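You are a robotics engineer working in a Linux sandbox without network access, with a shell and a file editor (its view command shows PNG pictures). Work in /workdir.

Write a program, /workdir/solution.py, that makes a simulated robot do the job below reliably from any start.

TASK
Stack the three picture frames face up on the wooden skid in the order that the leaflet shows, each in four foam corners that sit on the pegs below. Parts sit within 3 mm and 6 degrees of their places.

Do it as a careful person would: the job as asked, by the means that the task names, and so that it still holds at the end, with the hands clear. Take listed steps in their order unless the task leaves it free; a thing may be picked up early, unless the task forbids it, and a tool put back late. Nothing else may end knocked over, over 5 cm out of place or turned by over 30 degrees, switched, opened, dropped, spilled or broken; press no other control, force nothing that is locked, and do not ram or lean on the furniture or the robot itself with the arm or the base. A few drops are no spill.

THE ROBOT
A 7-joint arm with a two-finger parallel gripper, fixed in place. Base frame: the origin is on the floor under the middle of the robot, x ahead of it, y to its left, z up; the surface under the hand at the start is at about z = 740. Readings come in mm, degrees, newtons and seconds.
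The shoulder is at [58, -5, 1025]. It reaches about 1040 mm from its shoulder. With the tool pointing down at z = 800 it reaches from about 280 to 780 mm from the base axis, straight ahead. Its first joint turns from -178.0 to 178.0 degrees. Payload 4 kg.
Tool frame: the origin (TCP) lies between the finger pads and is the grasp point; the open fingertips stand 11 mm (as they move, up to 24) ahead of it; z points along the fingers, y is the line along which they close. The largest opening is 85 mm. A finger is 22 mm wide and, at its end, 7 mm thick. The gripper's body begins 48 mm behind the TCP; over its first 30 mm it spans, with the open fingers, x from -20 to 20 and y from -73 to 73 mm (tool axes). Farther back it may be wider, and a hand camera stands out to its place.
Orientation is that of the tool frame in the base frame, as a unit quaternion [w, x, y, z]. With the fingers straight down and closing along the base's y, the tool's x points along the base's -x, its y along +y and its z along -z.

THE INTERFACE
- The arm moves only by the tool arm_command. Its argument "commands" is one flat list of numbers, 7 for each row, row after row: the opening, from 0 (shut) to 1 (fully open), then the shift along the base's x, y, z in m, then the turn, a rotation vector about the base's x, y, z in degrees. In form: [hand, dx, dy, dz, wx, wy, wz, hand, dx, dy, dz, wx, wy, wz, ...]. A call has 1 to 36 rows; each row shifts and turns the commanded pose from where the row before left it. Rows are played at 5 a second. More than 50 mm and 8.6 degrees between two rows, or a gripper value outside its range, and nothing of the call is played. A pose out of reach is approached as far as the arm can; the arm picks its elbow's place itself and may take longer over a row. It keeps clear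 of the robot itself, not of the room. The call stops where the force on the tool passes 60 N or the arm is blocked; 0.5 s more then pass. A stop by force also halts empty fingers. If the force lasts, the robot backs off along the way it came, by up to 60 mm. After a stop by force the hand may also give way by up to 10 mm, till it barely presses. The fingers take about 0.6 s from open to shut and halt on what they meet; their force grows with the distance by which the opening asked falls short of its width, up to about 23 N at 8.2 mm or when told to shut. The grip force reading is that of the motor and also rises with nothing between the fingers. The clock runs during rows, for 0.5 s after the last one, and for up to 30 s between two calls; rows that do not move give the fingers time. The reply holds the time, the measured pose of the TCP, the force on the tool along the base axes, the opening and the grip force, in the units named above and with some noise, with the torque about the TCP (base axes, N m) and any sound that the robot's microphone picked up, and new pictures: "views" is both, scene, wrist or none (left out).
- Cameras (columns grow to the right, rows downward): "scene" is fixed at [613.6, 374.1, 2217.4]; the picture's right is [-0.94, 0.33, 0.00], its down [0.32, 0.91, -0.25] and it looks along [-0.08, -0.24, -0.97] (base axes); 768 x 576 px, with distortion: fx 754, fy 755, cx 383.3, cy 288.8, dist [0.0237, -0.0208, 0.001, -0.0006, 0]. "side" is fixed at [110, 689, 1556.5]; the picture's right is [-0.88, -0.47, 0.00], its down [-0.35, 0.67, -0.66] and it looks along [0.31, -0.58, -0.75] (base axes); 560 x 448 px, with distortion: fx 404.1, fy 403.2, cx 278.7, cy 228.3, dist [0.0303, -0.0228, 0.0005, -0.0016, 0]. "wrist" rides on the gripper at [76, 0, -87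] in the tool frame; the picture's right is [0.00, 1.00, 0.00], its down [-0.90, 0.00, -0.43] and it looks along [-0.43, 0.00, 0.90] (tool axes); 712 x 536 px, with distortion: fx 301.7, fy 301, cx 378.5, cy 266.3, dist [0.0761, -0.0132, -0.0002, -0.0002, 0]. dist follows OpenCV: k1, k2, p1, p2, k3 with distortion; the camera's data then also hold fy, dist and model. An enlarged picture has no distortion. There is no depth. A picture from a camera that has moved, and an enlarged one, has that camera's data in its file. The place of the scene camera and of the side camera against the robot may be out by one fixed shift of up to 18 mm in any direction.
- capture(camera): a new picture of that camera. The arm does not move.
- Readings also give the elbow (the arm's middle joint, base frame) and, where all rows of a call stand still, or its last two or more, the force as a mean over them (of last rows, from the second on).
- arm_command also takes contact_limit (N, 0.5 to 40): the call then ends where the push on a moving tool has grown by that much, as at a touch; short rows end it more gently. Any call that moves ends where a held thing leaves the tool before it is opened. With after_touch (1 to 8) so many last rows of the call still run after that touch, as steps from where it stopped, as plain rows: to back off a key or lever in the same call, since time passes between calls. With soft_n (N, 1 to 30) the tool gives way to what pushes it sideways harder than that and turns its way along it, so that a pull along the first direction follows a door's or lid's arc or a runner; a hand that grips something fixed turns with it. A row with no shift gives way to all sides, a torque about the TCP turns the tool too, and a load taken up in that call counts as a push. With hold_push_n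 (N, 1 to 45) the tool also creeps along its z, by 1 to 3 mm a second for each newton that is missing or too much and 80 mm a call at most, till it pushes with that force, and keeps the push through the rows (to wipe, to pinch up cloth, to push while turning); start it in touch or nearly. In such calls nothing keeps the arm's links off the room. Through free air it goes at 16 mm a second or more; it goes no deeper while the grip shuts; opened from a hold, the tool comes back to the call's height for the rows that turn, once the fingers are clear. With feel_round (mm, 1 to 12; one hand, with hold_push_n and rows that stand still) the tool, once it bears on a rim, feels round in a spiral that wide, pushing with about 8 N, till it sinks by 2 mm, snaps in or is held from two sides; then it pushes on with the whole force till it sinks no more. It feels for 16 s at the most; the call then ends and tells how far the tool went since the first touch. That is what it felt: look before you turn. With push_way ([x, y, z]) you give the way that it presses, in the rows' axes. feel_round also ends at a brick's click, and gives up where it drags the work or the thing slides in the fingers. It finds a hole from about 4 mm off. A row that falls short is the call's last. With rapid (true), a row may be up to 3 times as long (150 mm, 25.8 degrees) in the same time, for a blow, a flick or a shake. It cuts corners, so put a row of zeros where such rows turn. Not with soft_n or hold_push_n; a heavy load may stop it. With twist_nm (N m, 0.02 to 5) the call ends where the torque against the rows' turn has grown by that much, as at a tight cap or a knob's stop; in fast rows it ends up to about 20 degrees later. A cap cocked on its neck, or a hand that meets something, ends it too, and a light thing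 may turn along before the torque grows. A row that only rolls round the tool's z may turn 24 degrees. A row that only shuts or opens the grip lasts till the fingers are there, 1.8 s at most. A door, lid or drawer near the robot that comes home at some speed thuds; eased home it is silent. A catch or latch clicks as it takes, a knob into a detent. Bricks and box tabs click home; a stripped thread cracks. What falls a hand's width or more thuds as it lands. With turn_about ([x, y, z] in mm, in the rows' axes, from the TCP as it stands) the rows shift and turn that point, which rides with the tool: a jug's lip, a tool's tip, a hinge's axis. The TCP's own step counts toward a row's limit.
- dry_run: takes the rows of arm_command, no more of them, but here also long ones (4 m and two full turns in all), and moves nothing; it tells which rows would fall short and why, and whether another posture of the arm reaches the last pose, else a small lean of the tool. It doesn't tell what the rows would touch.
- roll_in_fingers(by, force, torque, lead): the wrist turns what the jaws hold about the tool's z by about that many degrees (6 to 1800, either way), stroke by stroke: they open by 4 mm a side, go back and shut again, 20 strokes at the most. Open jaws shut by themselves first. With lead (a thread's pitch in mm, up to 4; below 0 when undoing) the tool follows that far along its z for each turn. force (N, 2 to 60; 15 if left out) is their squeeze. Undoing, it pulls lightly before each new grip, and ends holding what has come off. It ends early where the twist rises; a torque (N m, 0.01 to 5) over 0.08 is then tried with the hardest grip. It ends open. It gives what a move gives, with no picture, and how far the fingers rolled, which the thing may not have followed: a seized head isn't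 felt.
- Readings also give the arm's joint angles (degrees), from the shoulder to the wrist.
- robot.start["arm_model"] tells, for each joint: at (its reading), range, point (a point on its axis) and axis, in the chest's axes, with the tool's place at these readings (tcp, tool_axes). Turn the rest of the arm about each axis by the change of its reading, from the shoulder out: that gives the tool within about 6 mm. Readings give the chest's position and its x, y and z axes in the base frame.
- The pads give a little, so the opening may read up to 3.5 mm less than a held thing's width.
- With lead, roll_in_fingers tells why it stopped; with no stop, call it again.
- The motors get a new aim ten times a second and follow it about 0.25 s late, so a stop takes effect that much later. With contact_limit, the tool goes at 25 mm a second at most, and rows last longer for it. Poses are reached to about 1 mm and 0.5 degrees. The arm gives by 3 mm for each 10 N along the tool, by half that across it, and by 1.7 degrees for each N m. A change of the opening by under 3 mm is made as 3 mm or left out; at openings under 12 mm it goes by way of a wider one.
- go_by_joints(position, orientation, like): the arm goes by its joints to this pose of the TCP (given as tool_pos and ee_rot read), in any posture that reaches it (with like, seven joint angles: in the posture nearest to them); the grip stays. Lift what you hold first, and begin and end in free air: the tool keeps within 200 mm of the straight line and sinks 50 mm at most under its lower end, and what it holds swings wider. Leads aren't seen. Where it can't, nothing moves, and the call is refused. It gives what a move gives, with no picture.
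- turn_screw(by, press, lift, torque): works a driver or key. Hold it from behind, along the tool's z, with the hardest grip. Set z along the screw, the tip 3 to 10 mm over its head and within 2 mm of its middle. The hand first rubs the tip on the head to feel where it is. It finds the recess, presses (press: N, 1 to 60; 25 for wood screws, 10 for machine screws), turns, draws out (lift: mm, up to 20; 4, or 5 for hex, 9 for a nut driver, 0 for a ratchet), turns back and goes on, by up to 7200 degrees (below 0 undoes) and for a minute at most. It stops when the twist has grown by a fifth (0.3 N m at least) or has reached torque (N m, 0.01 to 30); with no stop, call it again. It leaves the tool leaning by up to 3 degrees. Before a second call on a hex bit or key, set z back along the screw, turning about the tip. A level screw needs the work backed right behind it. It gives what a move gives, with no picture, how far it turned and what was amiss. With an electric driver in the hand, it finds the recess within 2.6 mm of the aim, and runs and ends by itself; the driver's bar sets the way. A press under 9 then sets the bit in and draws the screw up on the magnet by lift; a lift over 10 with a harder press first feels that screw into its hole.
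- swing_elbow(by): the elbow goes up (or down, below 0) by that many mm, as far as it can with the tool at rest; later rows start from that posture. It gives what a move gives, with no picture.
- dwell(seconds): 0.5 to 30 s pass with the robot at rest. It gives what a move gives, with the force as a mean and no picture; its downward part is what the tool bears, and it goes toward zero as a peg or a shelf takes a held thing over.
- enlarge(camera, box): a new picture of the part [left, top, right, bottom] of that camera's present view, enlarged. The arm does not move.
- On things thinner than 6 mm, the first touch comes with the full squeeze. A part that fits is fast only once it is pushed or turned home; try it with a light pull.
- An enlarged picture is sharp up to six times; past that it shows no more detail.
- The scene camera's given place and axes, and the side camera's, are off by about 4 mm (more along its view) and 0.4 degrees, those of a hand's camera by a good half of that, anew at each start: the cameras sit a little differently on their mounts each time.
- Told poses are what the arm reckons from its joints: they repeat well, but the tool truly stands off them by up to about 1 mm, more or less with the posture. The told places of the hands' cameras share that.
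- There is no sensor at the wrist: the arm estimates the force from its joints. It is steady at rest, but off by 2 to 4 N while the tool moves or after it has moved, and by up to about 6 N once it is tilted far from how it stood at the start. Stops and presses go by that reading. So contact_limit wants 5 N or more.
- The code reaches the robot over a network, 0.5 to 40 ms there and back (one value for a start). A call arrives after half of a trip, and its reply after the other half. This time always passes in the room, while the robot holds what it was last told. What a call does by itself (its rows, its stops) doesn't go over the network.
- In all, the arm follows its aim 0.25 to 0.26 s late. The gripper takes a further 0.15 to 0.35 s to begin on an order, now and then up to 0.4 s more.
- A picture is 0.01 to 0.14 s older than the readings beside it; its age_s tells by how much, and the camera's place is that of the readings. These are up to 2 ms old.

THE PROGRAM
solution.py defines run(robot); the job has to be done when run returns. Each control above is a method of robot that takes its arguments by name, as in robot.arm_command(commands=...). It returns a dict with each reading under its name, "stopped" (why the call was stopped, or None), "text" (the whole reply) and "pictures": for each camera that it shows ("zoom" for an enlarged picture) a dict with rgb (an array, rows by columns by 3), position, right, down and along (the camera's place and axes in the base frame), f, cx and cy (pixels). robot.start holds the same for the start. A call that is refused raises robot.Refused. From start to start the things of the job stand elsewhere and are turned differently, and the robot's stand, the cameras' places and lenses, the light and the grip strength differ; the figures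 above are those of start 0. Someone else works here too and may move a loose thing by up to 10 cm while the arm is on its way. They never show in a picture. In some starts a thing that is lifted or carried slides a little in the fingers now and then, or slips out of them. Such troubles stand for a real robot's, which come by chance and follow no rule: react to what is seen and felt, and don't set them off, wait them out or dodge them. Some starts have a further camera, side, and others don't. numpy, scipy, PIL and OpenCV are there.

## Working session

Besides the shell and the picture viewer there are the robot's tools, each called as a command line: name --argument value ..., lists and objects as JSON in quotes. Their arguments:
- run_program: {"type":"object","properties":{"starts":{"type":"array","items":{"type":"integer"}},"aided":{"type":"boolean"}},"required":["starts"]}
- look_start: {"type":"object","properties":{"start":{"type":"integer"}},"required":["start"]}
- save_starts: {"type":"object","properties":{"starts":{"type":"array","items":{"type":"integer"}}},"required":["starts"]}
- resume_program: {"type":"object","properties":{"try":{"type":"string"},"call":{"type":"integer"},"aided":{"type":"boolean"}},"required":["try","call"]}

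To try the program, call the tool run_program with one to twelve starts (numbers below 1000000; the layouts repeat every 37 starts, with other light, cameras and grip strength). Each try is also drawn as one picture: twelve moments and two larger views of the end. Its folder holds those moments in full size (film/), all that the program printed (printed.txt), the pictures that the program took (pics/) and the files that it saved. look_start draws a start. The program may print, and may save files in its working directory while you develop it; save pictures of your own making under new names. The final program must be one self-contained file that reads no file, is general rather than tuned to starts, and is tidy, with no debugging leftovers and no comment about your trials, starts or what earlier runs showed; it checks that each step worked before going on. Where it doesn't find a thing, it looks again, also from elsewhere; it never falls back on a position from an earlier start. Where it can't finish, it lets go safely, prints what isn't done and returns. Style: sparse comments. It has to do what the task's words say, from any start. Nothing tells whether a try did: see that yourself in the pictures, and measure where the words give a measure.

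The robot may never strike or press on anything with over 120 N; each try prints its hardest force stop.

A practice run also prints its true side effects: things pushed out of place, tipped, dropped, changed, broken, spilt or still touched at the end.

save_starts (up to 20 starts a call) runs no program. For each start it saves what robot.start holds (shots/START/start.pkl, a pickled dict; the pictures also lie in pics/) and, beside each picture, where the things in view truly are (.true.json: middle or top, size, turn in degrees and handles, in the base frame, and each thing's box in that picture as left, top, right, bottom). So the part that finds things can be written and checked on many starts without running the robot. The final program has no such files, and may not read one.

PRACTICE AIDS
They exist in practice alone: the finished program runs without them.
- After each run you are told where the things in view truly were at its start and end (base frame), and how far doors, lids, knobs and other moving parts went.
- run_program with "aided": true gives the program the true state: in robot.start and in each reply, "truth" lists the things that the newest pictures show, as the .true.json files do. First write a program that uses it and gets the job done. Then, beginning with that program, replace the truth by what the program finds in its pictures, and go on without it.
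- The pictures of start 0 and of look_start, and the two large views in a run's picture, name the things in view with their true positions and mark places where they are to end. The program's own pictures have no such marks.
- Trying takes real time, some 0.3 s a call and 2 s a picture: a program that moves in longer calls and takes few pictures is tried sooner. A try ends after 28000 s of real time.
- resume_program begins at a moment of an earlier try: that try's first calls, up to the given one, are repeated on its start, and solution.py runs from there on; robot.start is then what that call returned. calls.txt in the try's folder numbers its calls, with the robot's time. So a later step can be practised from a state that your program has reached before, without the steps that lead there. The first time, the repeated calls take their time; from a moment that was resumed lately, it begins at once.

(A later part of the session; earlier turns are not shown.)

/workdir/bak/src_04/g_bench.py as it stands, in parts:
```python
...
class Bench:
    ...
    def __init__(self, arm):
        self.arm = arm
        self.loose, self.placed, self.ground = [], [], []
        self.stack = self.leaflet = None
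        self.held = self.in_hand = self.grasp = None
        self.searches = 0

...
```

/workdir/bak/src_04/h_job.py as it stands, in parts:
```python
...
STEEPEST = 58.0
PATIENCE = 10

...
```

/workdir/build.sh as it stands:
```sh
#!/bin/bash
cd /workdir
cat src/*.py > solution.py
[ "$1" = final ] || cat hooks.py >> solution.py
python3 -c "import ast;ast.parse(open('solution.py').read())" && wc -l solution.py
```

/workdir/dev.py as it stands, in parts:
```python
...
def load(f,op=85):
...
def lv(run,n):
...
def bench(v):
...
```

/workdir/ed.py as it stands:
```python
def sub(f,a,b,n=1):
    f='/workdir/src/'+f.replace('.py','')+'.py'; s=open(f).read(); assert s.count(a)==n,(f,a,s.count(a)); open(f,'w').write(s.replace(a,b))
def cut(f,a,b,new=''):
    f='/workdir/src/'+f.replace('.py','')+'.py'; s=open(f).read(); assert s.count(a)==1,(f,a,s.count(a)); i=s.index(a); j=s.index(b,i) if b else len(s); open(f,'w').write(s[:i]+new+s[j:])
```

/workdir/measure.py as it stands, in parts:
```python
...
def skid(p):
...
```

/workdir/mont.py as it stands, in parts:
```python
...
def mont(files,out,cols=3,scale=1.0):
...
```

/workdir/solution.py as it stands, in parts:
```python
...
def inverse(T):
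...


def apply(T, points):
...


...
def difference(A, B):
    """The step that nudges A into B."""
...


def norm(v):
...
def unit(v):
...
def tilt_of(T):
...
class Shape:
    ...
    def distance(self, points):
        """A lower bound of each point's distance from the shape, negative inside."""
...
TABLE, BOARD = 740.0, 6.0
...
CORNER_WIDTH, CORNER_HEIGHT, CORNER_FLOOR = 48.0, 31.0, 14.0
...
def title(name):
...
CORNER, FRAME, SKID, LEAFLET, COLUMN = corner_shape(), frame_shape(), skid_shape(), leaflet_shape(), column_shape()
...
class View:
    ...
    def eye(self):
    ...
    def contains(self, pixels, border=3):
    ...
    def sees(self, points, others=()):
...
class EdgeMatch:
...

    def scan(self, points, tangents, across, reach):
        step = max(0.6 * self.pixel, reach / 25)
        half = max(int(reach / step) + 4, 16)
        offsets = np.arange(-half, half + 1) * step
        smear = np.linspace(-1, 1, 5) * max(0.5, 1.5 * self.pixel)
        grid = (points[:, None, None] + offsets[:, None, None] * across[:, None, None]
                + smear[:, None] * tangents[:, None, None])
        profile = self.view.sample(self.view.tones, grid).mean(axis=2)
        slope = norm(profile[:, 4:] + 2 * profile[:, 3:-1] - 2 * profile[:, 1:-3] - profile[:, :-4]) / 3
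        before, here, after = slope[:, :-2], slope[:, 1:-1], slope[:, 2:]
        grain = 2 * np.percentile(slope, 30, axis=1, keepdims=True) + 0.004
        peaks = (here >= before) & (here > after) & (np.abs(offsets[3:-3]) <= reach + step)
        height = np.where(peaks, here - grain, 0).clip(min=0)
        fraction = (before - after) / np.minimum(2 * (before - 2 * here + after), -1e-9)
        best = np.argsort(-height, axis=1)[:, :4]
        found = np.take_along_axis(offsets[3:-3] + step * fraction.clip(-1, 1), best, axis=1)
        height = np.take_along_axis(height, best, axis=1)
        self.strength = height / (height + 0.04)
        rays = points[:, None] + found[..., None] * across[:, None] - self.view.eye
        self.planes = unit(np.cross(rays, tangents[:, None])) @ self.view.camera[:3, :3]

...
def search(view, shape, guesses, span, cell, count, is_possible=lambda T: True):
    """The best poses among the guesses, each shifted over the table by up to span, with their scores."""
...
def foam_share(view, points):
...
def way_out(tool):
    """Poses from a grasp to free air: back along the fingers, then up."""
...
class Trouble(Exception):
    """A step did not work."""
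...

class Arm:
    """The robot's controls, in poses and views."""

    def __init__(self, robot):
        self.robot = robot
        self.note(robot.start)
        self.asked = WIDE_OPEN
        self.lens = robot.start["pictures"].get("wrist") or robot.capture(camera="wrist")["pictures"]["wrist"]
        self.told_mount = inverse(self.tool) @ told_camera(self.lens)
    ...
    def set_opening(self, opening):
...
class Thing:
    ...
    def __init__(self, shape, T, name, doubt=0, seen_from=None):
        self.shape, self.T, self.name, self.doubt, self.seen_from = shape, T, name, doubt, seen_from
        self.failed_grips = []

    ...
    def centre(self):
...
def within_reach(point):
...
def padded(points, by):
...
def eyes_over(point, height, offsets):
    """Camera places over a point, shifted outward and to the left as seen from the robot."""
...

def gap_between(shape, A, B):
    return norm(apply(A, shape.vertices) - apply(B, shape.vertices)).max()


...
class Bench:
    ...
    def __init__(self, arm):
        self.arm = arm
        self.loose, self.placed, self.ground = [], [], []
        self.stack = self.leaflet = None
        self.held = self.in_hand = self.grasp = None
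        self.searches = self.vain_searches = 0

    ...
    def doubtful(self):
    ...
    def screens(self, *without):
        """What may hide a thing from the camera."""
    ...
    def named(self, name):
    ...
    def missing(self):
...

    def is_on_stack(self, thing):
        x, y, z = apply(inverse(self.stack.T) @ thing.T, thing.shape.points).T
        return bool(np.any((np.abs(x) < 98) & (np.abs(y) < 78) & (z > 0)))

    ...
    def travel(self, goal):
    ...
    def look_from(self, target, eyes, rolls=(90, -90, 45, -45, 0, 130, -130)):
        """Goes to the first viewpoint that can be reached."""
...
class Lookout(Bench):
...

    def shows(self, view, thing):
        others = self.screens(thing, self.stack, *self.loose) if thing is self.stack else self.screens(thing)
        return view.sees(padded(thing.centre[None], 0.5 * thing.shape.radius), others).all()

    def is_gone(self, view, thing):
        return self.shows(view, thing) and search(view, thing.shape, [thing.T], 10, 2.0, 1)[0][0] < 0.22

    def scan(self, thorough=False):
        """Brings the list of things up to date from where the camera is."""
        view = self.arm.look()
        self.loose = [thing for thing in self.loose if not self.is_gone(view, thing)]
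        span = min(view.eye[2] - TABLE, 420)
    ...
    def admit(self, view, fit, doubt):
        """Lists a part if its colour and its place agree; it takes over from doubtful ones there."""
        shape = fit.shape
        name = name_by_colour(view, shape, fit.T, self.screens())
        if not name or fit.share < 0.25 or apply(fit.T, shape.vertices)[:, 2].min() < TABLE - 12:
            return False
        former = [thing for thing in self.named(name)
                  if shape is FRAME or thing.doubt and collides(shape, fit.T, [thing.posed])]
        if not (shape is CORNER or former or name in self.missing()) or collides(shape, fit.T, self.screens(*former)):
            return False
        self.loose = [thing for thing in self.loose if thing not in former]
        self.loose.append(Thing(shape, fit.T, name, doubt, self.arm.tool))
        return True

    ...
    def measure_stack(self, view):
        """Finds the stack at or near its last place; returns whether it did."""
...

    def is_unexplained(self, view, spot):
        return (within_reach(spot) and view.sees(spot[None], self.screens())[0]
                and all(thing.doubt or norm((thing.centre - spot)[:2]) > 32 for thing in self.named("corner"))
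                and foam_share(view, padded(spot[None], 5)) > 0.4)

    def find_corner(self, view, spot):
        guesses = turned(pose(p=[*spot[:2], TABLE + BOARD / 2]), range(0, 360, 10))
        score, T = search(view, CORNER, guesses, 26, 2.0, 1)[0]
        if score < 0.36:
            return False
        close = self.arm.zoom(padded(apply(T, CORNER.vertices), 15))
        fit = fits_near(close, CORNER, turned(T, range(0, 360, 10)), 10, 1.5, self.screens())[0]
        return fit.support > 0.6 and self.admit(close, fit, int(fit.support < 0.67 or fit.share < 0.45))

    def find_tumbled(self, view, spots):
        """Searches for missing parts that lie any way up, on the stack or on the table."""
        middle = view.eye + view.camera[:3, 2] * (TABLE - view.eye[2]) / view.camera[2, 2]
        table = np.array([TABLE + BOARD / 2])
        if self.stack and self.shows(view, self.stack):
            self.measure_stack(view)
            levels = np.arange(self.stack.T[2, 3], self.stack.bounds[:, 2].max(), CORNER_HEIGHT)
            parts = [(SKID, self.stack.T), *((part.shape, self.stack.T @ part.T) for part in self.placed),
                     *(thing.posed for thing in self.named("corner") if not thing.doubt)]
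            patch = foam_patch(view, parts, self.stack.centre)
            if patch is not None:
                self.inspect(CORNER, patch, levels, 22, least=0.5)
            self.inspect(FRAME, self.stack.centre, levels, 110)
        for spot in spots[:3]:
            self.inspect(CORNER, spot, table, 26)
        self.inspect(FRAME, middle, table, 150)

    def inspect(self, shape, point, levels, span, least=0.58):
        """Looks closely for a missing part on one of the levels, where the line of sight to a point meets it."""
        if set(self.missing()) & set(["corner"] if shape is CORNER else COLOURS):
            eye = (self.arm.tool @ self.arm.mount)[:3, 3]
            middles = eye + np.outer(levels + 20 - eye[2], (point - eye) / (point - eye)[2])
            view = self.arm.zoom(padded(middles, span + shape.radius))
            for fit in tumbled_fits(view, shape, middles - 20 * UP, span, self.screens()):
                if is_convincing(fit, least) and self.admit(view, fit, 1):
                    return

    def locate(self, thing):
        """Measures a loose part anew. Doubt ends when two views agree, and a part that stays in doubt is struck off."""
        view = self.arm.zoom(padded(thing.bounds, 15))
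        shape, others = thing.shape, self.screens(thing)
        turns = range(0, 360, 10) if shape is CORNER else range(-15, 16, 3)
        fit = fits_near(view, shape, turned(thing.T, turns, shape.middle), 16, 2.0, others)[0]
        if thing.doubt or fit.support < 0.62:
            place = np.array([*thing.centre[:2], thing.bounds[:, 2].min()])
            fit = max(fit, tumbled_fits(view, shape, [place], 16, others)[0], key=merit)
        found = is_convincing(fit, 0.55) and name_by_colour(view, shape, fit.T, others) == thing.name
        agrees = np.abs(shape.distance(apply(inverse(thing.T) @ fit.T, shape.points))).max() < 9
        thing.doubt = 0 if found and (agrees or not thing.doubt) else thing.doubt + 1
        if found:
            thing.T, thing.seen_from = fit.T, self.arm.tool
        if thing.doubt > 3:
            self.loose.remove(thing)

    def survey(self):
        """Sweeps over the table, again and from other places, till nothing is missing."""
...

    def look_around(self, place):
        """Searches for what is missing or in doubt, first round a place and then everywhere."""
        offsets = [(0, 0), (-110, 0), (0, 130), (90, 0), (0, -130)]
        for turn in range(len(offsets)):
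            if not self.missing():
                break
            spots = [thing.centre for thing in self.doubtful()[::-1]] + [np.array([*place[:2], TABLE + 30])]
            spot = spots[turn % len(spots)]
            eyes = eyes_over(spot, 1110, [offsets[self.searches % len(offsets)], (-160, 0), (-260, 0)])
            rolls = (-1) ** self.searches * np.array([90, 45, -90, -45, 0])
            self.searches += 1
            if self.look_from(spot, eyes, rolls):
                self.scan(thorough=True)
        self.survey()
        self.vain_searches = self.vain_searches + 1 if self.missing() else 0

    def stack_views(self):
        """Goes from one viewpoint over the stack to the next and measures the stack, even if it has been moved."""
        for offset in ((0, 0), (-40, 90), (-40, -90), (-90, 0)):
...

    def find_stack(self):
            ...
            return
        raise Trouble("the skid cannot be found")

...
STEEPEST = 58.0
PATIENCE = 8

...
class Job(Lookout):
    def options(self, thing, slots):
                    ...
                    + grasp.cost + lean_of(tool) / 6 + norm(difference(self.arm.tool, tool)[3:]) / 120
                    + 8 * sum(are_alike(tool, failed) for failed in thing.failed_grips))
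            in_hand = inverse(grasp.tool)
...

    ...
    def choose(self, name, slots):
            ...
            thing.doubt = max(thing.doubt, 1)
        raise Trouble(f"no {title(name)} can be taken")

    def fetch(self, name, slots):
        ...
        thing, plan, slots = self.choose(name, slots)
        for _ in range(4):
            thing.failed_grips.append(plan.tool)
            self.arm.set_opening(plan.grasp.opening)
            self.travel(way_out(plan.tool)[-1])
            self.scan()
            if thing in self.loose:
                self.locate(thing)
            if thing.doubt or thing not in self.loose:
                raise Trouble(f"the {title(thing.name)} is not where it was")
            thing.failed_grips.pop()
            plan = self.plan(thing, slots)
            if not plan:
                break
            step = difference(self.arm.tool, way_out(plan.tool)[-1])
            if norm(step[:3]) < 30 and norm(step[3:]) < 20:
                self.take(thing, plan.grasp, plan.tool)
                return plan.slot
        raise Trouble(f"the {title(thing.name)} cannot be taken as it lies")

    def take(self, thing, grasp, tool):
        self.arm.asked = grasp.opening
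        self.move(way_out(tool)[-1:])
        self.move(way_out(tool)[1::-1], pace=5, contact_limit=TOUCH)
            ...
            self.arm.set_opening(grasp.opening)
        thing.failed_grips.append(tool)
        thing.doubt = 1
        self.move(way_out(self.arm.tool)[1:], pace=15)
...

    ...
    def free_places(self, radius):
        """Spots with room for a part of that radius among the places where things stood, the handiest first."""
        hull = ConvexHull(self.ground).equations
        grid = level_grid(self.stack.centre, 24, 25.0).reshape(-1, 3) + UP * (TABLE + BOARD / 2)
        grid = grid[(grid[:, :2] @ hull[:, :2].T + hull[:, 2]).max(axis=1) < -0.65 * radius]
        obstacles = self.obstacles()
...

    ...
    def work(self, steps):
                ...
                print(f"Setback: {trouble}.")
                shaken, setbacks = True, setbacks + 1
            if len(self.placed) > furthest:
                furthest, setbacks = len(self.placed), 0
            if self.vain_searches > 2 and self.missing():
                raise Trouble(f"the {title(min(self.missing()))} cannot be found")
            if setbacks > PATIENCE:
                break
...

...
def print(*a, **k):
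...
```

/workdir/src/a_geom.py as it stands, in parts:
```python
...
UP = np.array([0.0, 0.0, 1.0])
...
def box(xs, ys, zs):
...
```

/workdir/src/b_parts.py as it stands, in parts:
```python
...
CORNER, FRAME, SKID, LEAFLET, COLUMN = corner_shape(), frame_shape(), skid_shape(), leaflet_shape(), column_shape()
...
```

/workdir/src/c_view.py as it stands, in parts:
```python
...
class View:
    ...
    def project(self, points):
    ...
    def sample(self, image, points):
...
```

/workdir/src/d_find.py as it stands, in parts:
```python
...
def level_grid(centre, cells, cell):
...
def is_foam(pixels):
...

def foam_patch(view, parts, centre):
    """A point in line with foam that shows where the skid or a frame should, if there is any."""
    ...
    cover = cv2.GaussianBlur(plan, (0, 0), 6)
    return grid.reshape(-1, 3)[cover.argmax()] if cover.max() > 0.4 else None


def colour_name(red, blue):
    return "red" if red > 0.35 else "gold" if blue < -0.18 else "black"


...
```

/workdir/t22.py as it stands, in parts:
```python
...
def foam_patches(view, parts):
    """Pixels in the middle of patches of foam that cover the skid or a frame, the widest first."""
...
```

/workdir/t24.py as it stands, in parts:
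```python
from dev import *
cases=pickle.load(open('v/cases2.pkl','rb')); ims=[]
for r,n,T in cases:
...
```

```bash
cd /workdir; python3 - <<'E'
from ed import *
# gone only from a steep, clear view
cut('g_bench','    def shows','    def scan','''    def is_gone(self, view, thing):
        others = self.screens(thing, *self.loose) if thing is self.stack else self.screens(thing)
        return (unit(view.eye - thing.centre)[2] > 0.55
                and view.sees(padded(thing.centre[None], 0.5 * thing.shape.radius), others).all()
                and search(view, thing.shape, [thing.T], 10, 2.0, 1)[0][0] < 0.22)

''')
sub('g_bench','''        if self.stack and self.shows(view, self.stack):
            self.measure_stack(view)
''','''        if self.stack and view.sees(padded(self.stack.centre[None], 50)).any():
''')
sub('g_bench','''        for spot in spots[:3]:
''','''        for spot in [spot for spot in spots if not len(self.ground) or self.off_ground(spot) < 90][:3]:
''')
sub('g_bench','''    def is_on_stack(self''','''    def off_ground(self, points):
        """How far points lie outside the area over which the things stood at first."""
        hull = ConvexHull(self.ground).equations
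        return (points[..., :2] @ hull[:, :2].T + hull[:, 2]).max(axis=-1)

    def is_on_stack(self''')
sub('h_job','''        hull = ConvexHull(self.ground).equations
''','')
sub('h_job','grid[(grid[:, :2] @ hull[:, :2].T + hull[:, 2]).max(axis=1) < -0.65 * radius]','grid[self.off_ground(grid) < -0.65 * radius]')
cut('g_bench','    def is_unexplained','    def find_corner','''    def is_unexplained(self, view, spot):
        backdrops = [thing.posed for thing in (self.stack, self.leaflet) if thing]
        return (within_reach(spot) and view.sees(spot[None], self.screens())[0]
                and view.sees(in_line(view.eye, spot, [TABLE + BOARD]), backdrops)[0]
                and all(thing.doubt or norm((thing.centre - spot)[:2]) > 32 for thing in self.named("corner"))
                and foam_share(view, padded(spot[None], 5)) > 0.4)

''')
sub('g_bench','''            eye = (self.arm.tool @ self.arm.mount)[:3, 3]
            middles = eye + np.outer(levels + 20 - eye[2], (point - eye) / (point - eye)[2])
''','''            middles = in_line((self.arm.tool @ self.arm.mount)[:3, 3], point, levels + 20)
''')
sub('g_bench','''        middle = view.eye + view.camera[:3, 2] * (TABLE - view.eye[2]) / view.camera[2, 2]
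''','')
sub('g_bench','self.inspect(FRAME, middle, table, 150)','self.inspect(FRAME, view.eye + view.camera[:3, 2], table, 150)')
sub('g_bench','def gap_between','''def in_line(eye, point, heights):
    """Where the line of sight to a point reaches these heights."""
    return eye + np.outer(np.subtract(heights, eye[2]), (point - eye) / (point - eye)[2])


def agree(shape, A, B):
    return np.abs(shape.distance(apply(inverse(A) @ B, shape.points))).max() < 9


def gap_between''')
sub('g_bench','''        agrees = np.abs(shape.distance(apply(inverse(thing.T) @ fit.T, shape.points))).max() < 9
        thing.doubt = 0 if found and (agrees or not thing.doubt) else thing.doubt + 1
''','''        thing.doubt = 0 if found and (not thing.doubt or agree(shape, thing.T, fit.T)) else thing.doubt + 1
''')
sub('g_bench','''        self.loose = [thing for thing in self.loose if thing not in former]
''','''        if any(agree(shape, thing.T, fit.T) and not np.array_equal(thing.seen_from, self.arm.tool) for thing in former):
            doubt = 0
        self.loose = [thing for thing in self.loose if thing not in former]
''')
cut('g_bench','    def look_around','    def stack_views','''    def look_around(self, place):
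        """Searches for what is missing or in doubt, first round a place and the stack and then everywhere."""
        offsets = [(0, 0), (-110, 0), (0, 130), (90, 0), (0, -130)]
        for turn in range(6):
            if not self.missing():
                return
            spots = [*(thing.centre for thing in self.doubtful()[::-1]), np.r_[place[:2], TABLE], self.stack.centre]
            spot = spots[turn % len(spots)]
            eyes = eyes_over(spot, 1110, [offsets[self.searches % len(offsets)], (-160, 0), (-260, 0)])
            rolls = (-1) ** self.searches * np.array([90, 45, -90, -45, 0])
            self.searches += 1
            if self.look_from(spot, eyes, rolls):
                self.scan(thorough=True)
        self.survey()

''')
sub('g_bench','self.searches = self.vain_searches = 0','self.searches = 0')
sub('h_job','''            if self.vain_searches > 2 and self.missing():
                raise Trouble(f"the {title(min(self.missing()))} cannot be found")
''','')
sub('f_arm','class Arm:','''class DeadEnd(Trouble):
    """A thing that is needed is not to be had; trying again seldom helps."""


class Arm:''')
sub('g_bench','raise Trouble("the skid cannot be found")','raise DeadEnd("the skid cannot be found")',2)
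sub('h_job','raise Trouble(f"no {title(name)} can be taken")','raise DeadEnd(f"no {title(name)} can be taken")')
sub('h_job','shaken, setbacks = True, setbacks + 1','shaken, setbacks = True, setbacks + (3 if isinstance(trouble, DeadEnd) else 1)')
sub('h_job','PATIENCE = 8','PATIENCE = 10')
cut('h_job','''        for _ in range(4):
            thing.failed_grips.append''','''    def take(self''','''        for _ in range(4):
            aim = plan.tool
            try:
                self.arm.set_opening(plan.grasp.opening)
                self.travel(way_out(aim)[-1])
                self.scan()
                if thing in self.loose:
                    self.locate(thing)
                if thing.doubt or thing not in self.loose:
                    raise Trouble(f"the {title(thing.name)} is not where it was")
                plan = self.plan(thing, slots)
            finally:
                thing.tried_grips.append(aim)
            if not plan:
                break
            step = difference(self.arm.tool, way_out(plan.tool)[-1])
            if norm(step[:3]) < 30 and norm(step[3:]) < 20:
                self.take(thing, plan.grasp, plan.tool)
                return plan.slot
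        raise Trouble(f"the {title(thing.name)} cannot be taken as it lies")

''')
sub('h_job','''        thing.failed_grips.append(tool)
''','')
E
sed -i 's/failed_grips/tried_grips/g; s/are_alike(tool, failed) for failed in/are_alike(tool, tried) for tried in/' src/*.py; grep -n "tried_grips\|shows(" src/*.py; awk 'length>120' src/*.py; ./build.sh; cat inj_drop.py >> solution.py
cat > t26.py <<'E'
from dev import *
for n in (74,78,86):
    v=lv('014_start49',n); b=bench(v); b.ground=v.st['ground']; b.loose=[t for t in b.loose if tilt_of(t.T)<20]; t=time.time(); old=list(b.loose)
    b.scan(thorough=True); print(n,round(time.time()-t),[(x.name,x.doubt,x.centre,round(tilt_of(x.T),1)) for x in b.loose if x not in old],len(old),len(b.loose))
E
python3 t26.py
```

```text
src/g_bench.py:8:        self.tried_grips = []
src/h_job.py:42:                    + 8 * sum(are_alike(tool, tried) for tried in thing.tried_grips))
src/h_job.py:85:        things = strays or sorted(self.named(name), key=lambda thing: (thing.doubt, len(thing.tried_grips),
src/h_job.py:109:                thing.tried_grips.append(aim)
src/h_job.py:129:                thing.tried_grips = []
1853 solution.py
74 2 [] 9 9
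78 13 [('corner', 1, array([160.06, 233.87, 772.59]), np.float64(87.9))] 9 10
86 18 [('corner', 1, array([436.81, 191.95, 831.04]), np.float64(14.1)), ('corner', 1, array([153.18, 229.55, 784.69]), np.float64(81.8))] 9 11
```

```bash
cd /workdir; cat > t26.py <<'E'
from dev import *
import inspect as I
src=open('src/d_find.py').read(); s=src[src.index('def foam_patch'):src.index('def colour_name')].replace('return grid.reshape(-1, 3)[cover.argmax()] if cover.max() > 0.4 else None','return round(float(cover.max()),2),grid.reshape(-1, 3)[cover.argmax()].round(),mask'); exec(s)
ims=[]
for n in (74,78,81,86,92,97):
    v=lv('014_start49',n); b=bench(v)
    parts=[(SKID,b.stack.T),*((p.shape,b.stack.T@p.T) for p in b.placed)]
    c,p,m=foam_patch(v,parts,b.stack.centre); print(n,c,p)
    im=v.rgb[:,:,::-1].copy(); im[m>0]=(255,120,0); q=v.project(b.stack.centre).astype(int); im=np.pad(im,((160,160),(160,160),(0,0)))[q[1]:q[1]+320,q[0]:q[0]+320].copy(); ims.append(im)
mont(ims,'v/a.png',6,.8)
E
python3 t26.py
```

```text
74 0.3 [441. 364. 773.]
78 0.4 [363. 360. 773.]
81 0.32 [411. 194. 773.]
86 0.45 [443. 222. 773.]
92 0.2 [489. 238. 773.]
97 0.25 [489. 308. 773.]
```

View /workdir/v/a.png

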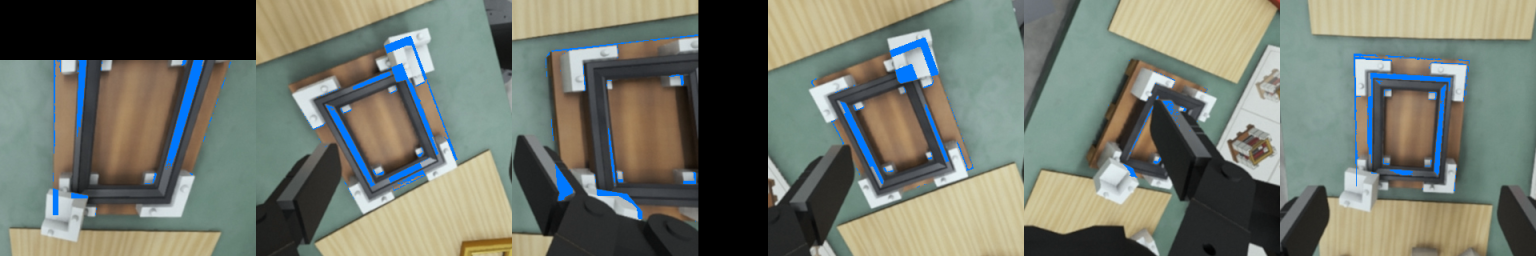

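```bash
cd /workdir; cat > t26.py <<'E'
from dev import *
def patch(view,parts,centre,stackT,k,margin):
    mask = np.zeros((view.height, view.width), np.uint8)
    hulls = [(apply(T, hull), shape is not CORNER) for shape, T in parts for hull in shape.hulls]
    if margin: hulls.append((apply(stackT,box((-105-margin,105+margin),(-85-margin,85+margin),[0])),True))
    for hull, is_dark in sorted(hulls, key=lambda item: item[0][:, 2].max()):
        cv2.fillConvexPoly(mask, cv2.convexHull(view.project(hull).astype(np.int32)), int(is_dark))
    pale = view.rgb.min(axis=2)
    mask &= is_foam(view.rgb) & (pale > k * np.percentile(pale, 99))
    grid = level_grid(centre, 90, 2.0) + UP * centre[2]
    plan = cv2.morphologyEx(view.sample(mask.astype(np.float32), grid)*view.sees(grid.reshape(-1,3)).reshape(grid.shape[:2]), cv2.MORPH_OPEN, np.ones((3, 3)))
    return grid.reshape(-1,3),cv2.GaussianBlur(plan, (0, 0), 6).ravel()
cases=[(r,n,apply(T,CORNER.middle)) for r,n,T in pickle.load(open('v/cases2.pkl','rb'))]+[('014_start49',n,np.array([437,192,831.])) for n in (74,78,81,86,92,97)]
for r,n,c in cases:
    v=lv(r,n); b=bench(v); b.loose=[t for t in b.loose if norm((t.centre-b.stack.centre)[:2])>140 and tilt_of(t.T)<20]
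    parts=[(SKID,b.stack.T),*((p.shape,b.stack.T@p.T) for p in b.placed),*(t.posed for t in b.named('corner'))]; s=''
    for k,m in ((.5,0),(.65,35),(.72,35),(.8,35)):
        g,cov=patch(v,parts,b.stack.centre,b.stack.T,k,m); d=norm(g-in_line(v.eye,c,[b.stack.centre[2]]))
        s+=f' | {cov[d<30].max():.2f} {cov[d>55].max():.2f}'
    print(r[-2:],n,s)
E
python3 t26.py
```

```text
37 49  | 0.79 0.01 | 0.87 0.02 | 0.81 0.02 | 0.72 0.02
37 122  | 0.62 0.07 | 0.63 0.06 | 0.62 0.06 | 0.57 0.06
37 127  | 0.69 0.05 | 0.69 0.05 | 0.66 0.05 | 0.62 0.04
37 131  | 0.00 0.00 | 0.09 0.01 | 0.09 0.01 | 0.08 0.01
37 176  | 0.63 0.06 | 0.57 0.06 | 0.53 0.06 | 0.48 0.06
38 111  | 0.77 0.19 | 0.74 0.05 | 0.73 0.01 | 0.71 0.01
38 134  | 0.85 0.21 | 0.83 0.01 | 0.82 0.01 | 0.82 0.01
39 94  | 0.96 0.29 | 0.94 0.82 | 0.92 0.66 | 0.89 0.61
41 87  | 0.92 0.27 | 0.90 0.29 | 0.85 0.08 | 0.77 0.01
41 181  | 0.80 0.04 | 0.67 0.24 | 0.63 0.04 | 0.57 0.03
41 184  | 0.62 0.04 | 0.56 0.04 | 0.54 0.04 | 0.52 0.04
41 188  | 0.78 0.01 | 0.70 0.24 | 0.64 0.01 | 0.57 0.01
41 194  | 0.72 0.03 | 0.62 0.08 | 0.59 0.03 | 0.54 0.02
41 220  | 0.83 0.03 | 0.82 0.10 | 0.80 0.02 | 0.79 0.02
41 225  | 0.78 0.05 | 0.74 0.05 | 0.72 0.04 | 0.70 0.03
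41 233  | 0.84 0.03 | 0.82 0.20 | 0.81 0.02 | 0.79 0.02
41 238  | 0.81 0.05 | 0.80 0.04 | 0.79 0.04 | 0.78 0.03
43 57  | 0.95 0.03 | 0.94 0.03 | 0.94 0.03 | 0.94 0.02
43 65  | 0.96 0.04 | 0.96 0.04 | 0.95 0.04 | 0.91 0.03
44 163  | 0.78 0.05 | 0.76 0.03 | 0.75 0.03 | 0.73 0.02
49 74  | 0.21 0.30 | 0.81 0.16 | 0.74 0.12 | 0.64 0.12
49 78  | 0.34 0.40 | 0.71 0.36 | 0.70 0.36 | 0.68 0.05
49 81  | 0.00 0.00 | 0.00 0.05 | 0.00 0.05 | 0.00 0.05
49 86  | 0.45 0.33 | 0.63 0.27 | 0.62 0.26 | 0.52 0.04
49 92  | 0.16 0.07 | 0.77 0.45 | 0.74 0.19 | 0.70 0.15
49 97  | 0.00 0.25 | 0.84 0.20 | 0.83 0.19 | 0.74 0.15
```

```bash
cd /workdir; python3 - <<'E'
from ed import *
cut('d_find','def foam_patch','def colour_name','''def foam_patches(view, skid, parts):
    """Points in line with foam on or round the skid that none of the parts explains, the widest patch first."""
    mask = np.zeros((view.height, view.width), np.uint8)
    hulls = [(apply(T, hull), shape is not CORNER) for shape, T in parts for hull in shape.hulls]
    hulls.append((apply(skid, box((-140, 140), (-120, 120), [0])), True))
    for hull, is_dark in sorted(hulls, key=lambda item: item[0][:, 2].max()):
        cv2.fillConvexPoly(mask, cv2.convexHull(view.project(hull).astype(np.int32)), int(is_dark))
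    pale = view.rgb.min(axis=2)
    mask &= is_foam(view.rgb) & (pale > 0.8 * np.percentile(pale, 99))
    grid = level_grid(skid[:, 3], 100, 2.0) + UP * (skid[2, 3] + CORNER_HEIGHT)
    plan = view.sample(mask.astype(np.float32), grid) * view.contains(view.project(grid))
    cover = cv2.GaussianBlur(cv2.morphologyEx(plan, cv2.MORPH_OPEN, np.ones((3, 3))), (0, 0), 6)
    peaks = (cover >= cv2.dilate(cover, np.ones((35, 35)))) & (cover > 0.35)
    return grid[peaks][np.argsort(-cover[peaks])]


''')
cut('g_bench','''            parts = [(SKID, self.stack.T)''','''            self.inspect(FRAME, self.stack.centre''','''            parts = [(part.shape, self.stack.T @ part.T) for part in self.placed]
            parts += [thing.posed for thing in self.named("corner") if not thing.doubt]
            for patch in foam_patches(view, self.stack.T, parts)[:2]:
                self.inspect(CORNER, patch, levels, 22, least=0.5)
''')
E
cat > t26.py <<'E'
from dev import *
for n in (74,78,92,97):
    v=lv('014_start49',n); b=bench(v); b.ground=v.st['ground']; b.loose=[t for t in b.loose if tilt_of(t.T)<20]; t=time.time(); old=list(b.loose)
    b.scan(thorough=True); print(n,round(time.time()-t),[(x.name,x.doubt,x.centre,round(tilt_of(x.T),1)) for x in b.loose if x not in old],len(old),len(b.loose))
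E
python3 t26.py; ./build.sh; cat inj_drop.py >> solution.py; cp -r src bak/src_06
```

```text
74 14 [('corner', 1, array([436.67, 193.83, 821.96]), np.float64(13.6))] 9 10
78 25 [('corner', 1, array([438.63, 194.66, 816.15]), np.float64(165.7)), ('corner', 1, array([160.06, 233.87, 772.59]), np.float64(87.9))] 9 11
92 26 [('corner', 1, array([437.49, 192.  , 820.44]), np.float64(15.8))] 9 10
97 36 [('corner', 1, array([437.14, 193.  , 821.26]), np.float64(13.8))] 9 10
1854 solution.py
```

```bash
cd /workdir && ls && cat build.sh && wc -l src/*.py solution.py && cat inj_drop.py
```

```text
bak
build.sh
col.py
data
dev.py
e1.py
e2.py
ed.py
exp_grip.py
exp_head.py
exp_ik.py
hooks.py
inj_drop.py
ins.py
leaf.py
lg.sh
measure.py
measure2.py
mont.py
p1.py
p2.py
pick.py
pics
pm.py
runs
shots
solution.py
src
start0
t1.py
t10.py
t11.py
t12.py
t13.py
t14.py
t15.py
t16.py
t17.py
t18.py
t19.py
t2.py
t20.py
t21.py
t22.py
t23.py
t24.py
t25.py
t26.py
t3.py
t4.py
t5.py
t6.py
t7.py
t8.py
t9.py
tab.py
v
why.py
#!/bin/bash
cd /workdir
cat src/*.py > solution.py
[ "$1" = final ] || cat hooks.py >> solution.py
python3 -c "import ast;ast.parse(open('solution.py').read())" && wc -l solution.py
   175 src/a_geom.py
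   146 src/b_parts.py
   142 src/c_view.py
   253 src/d_find.py
   146 src/e_reach.py
   108 src/f_arm.py
   446 src/g_bench.py
   345 src/h_job.py
  1875 solution.py
  3636 total

# ---- injected drops over the stack (aided runs only)
_I = {"rng": None, "done": set()}
def inject(job, name, count, *args):
    if _I["rng"] is None:
        start = int(re.search(r"start(\d+)", os.getcwd()).group(1)); _I["rng"] = np.random.default_rng(start)
        r = _I["rng"]; _I["at"] = set(int(x) for x in r.choice(range(1, 15), 4, replace=False)); L("INJECT plan", _I["at"])
    r = _I["rng"]; k = len(job.placed)
    if name == "press_home" and k in _I["at"] and k not in _I["done"]:
        _I["done"].add(k); arm = job.arm
        top = job.stack.bounds[:, 2].max() + 15 + r.uniform(0, 20)
        arm.follow([shifted(arm.tool, UP * max(0, top - job.held_bounds()[:, 2].min()))])
        c = job.held_bounds().mean(axis=0); s = 0.6 if job.held.shape is FRAME else 1
        aim = apply(job.stack.T, [r.uniform(-105, 105) * s, r.uniform(-85, 85) * s, 0]); d = (aim - c) * [1, 1, 0]
        v = rot("z", r.uniform(0, 360))[:, 0]
        a, b = shifted(arm.tool, d - 25 * v), shifted(arm.tool, d + 35 * v)
        if min(job.room(T, job.load_points(), job.obstacles()) for T in (a, b)) < 8: L("INJECT skipped"); return
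        arm.follow([a]); arm.asked = job.grasp.opening
        arm.follow([b], pace=16); arm.play([np.zeros(6)] * 4)
        L("INJECT dropped", job.held.name, "level", k, "aim", apply(inverse(job.stack.T), aim))
        job.check_hold()
```

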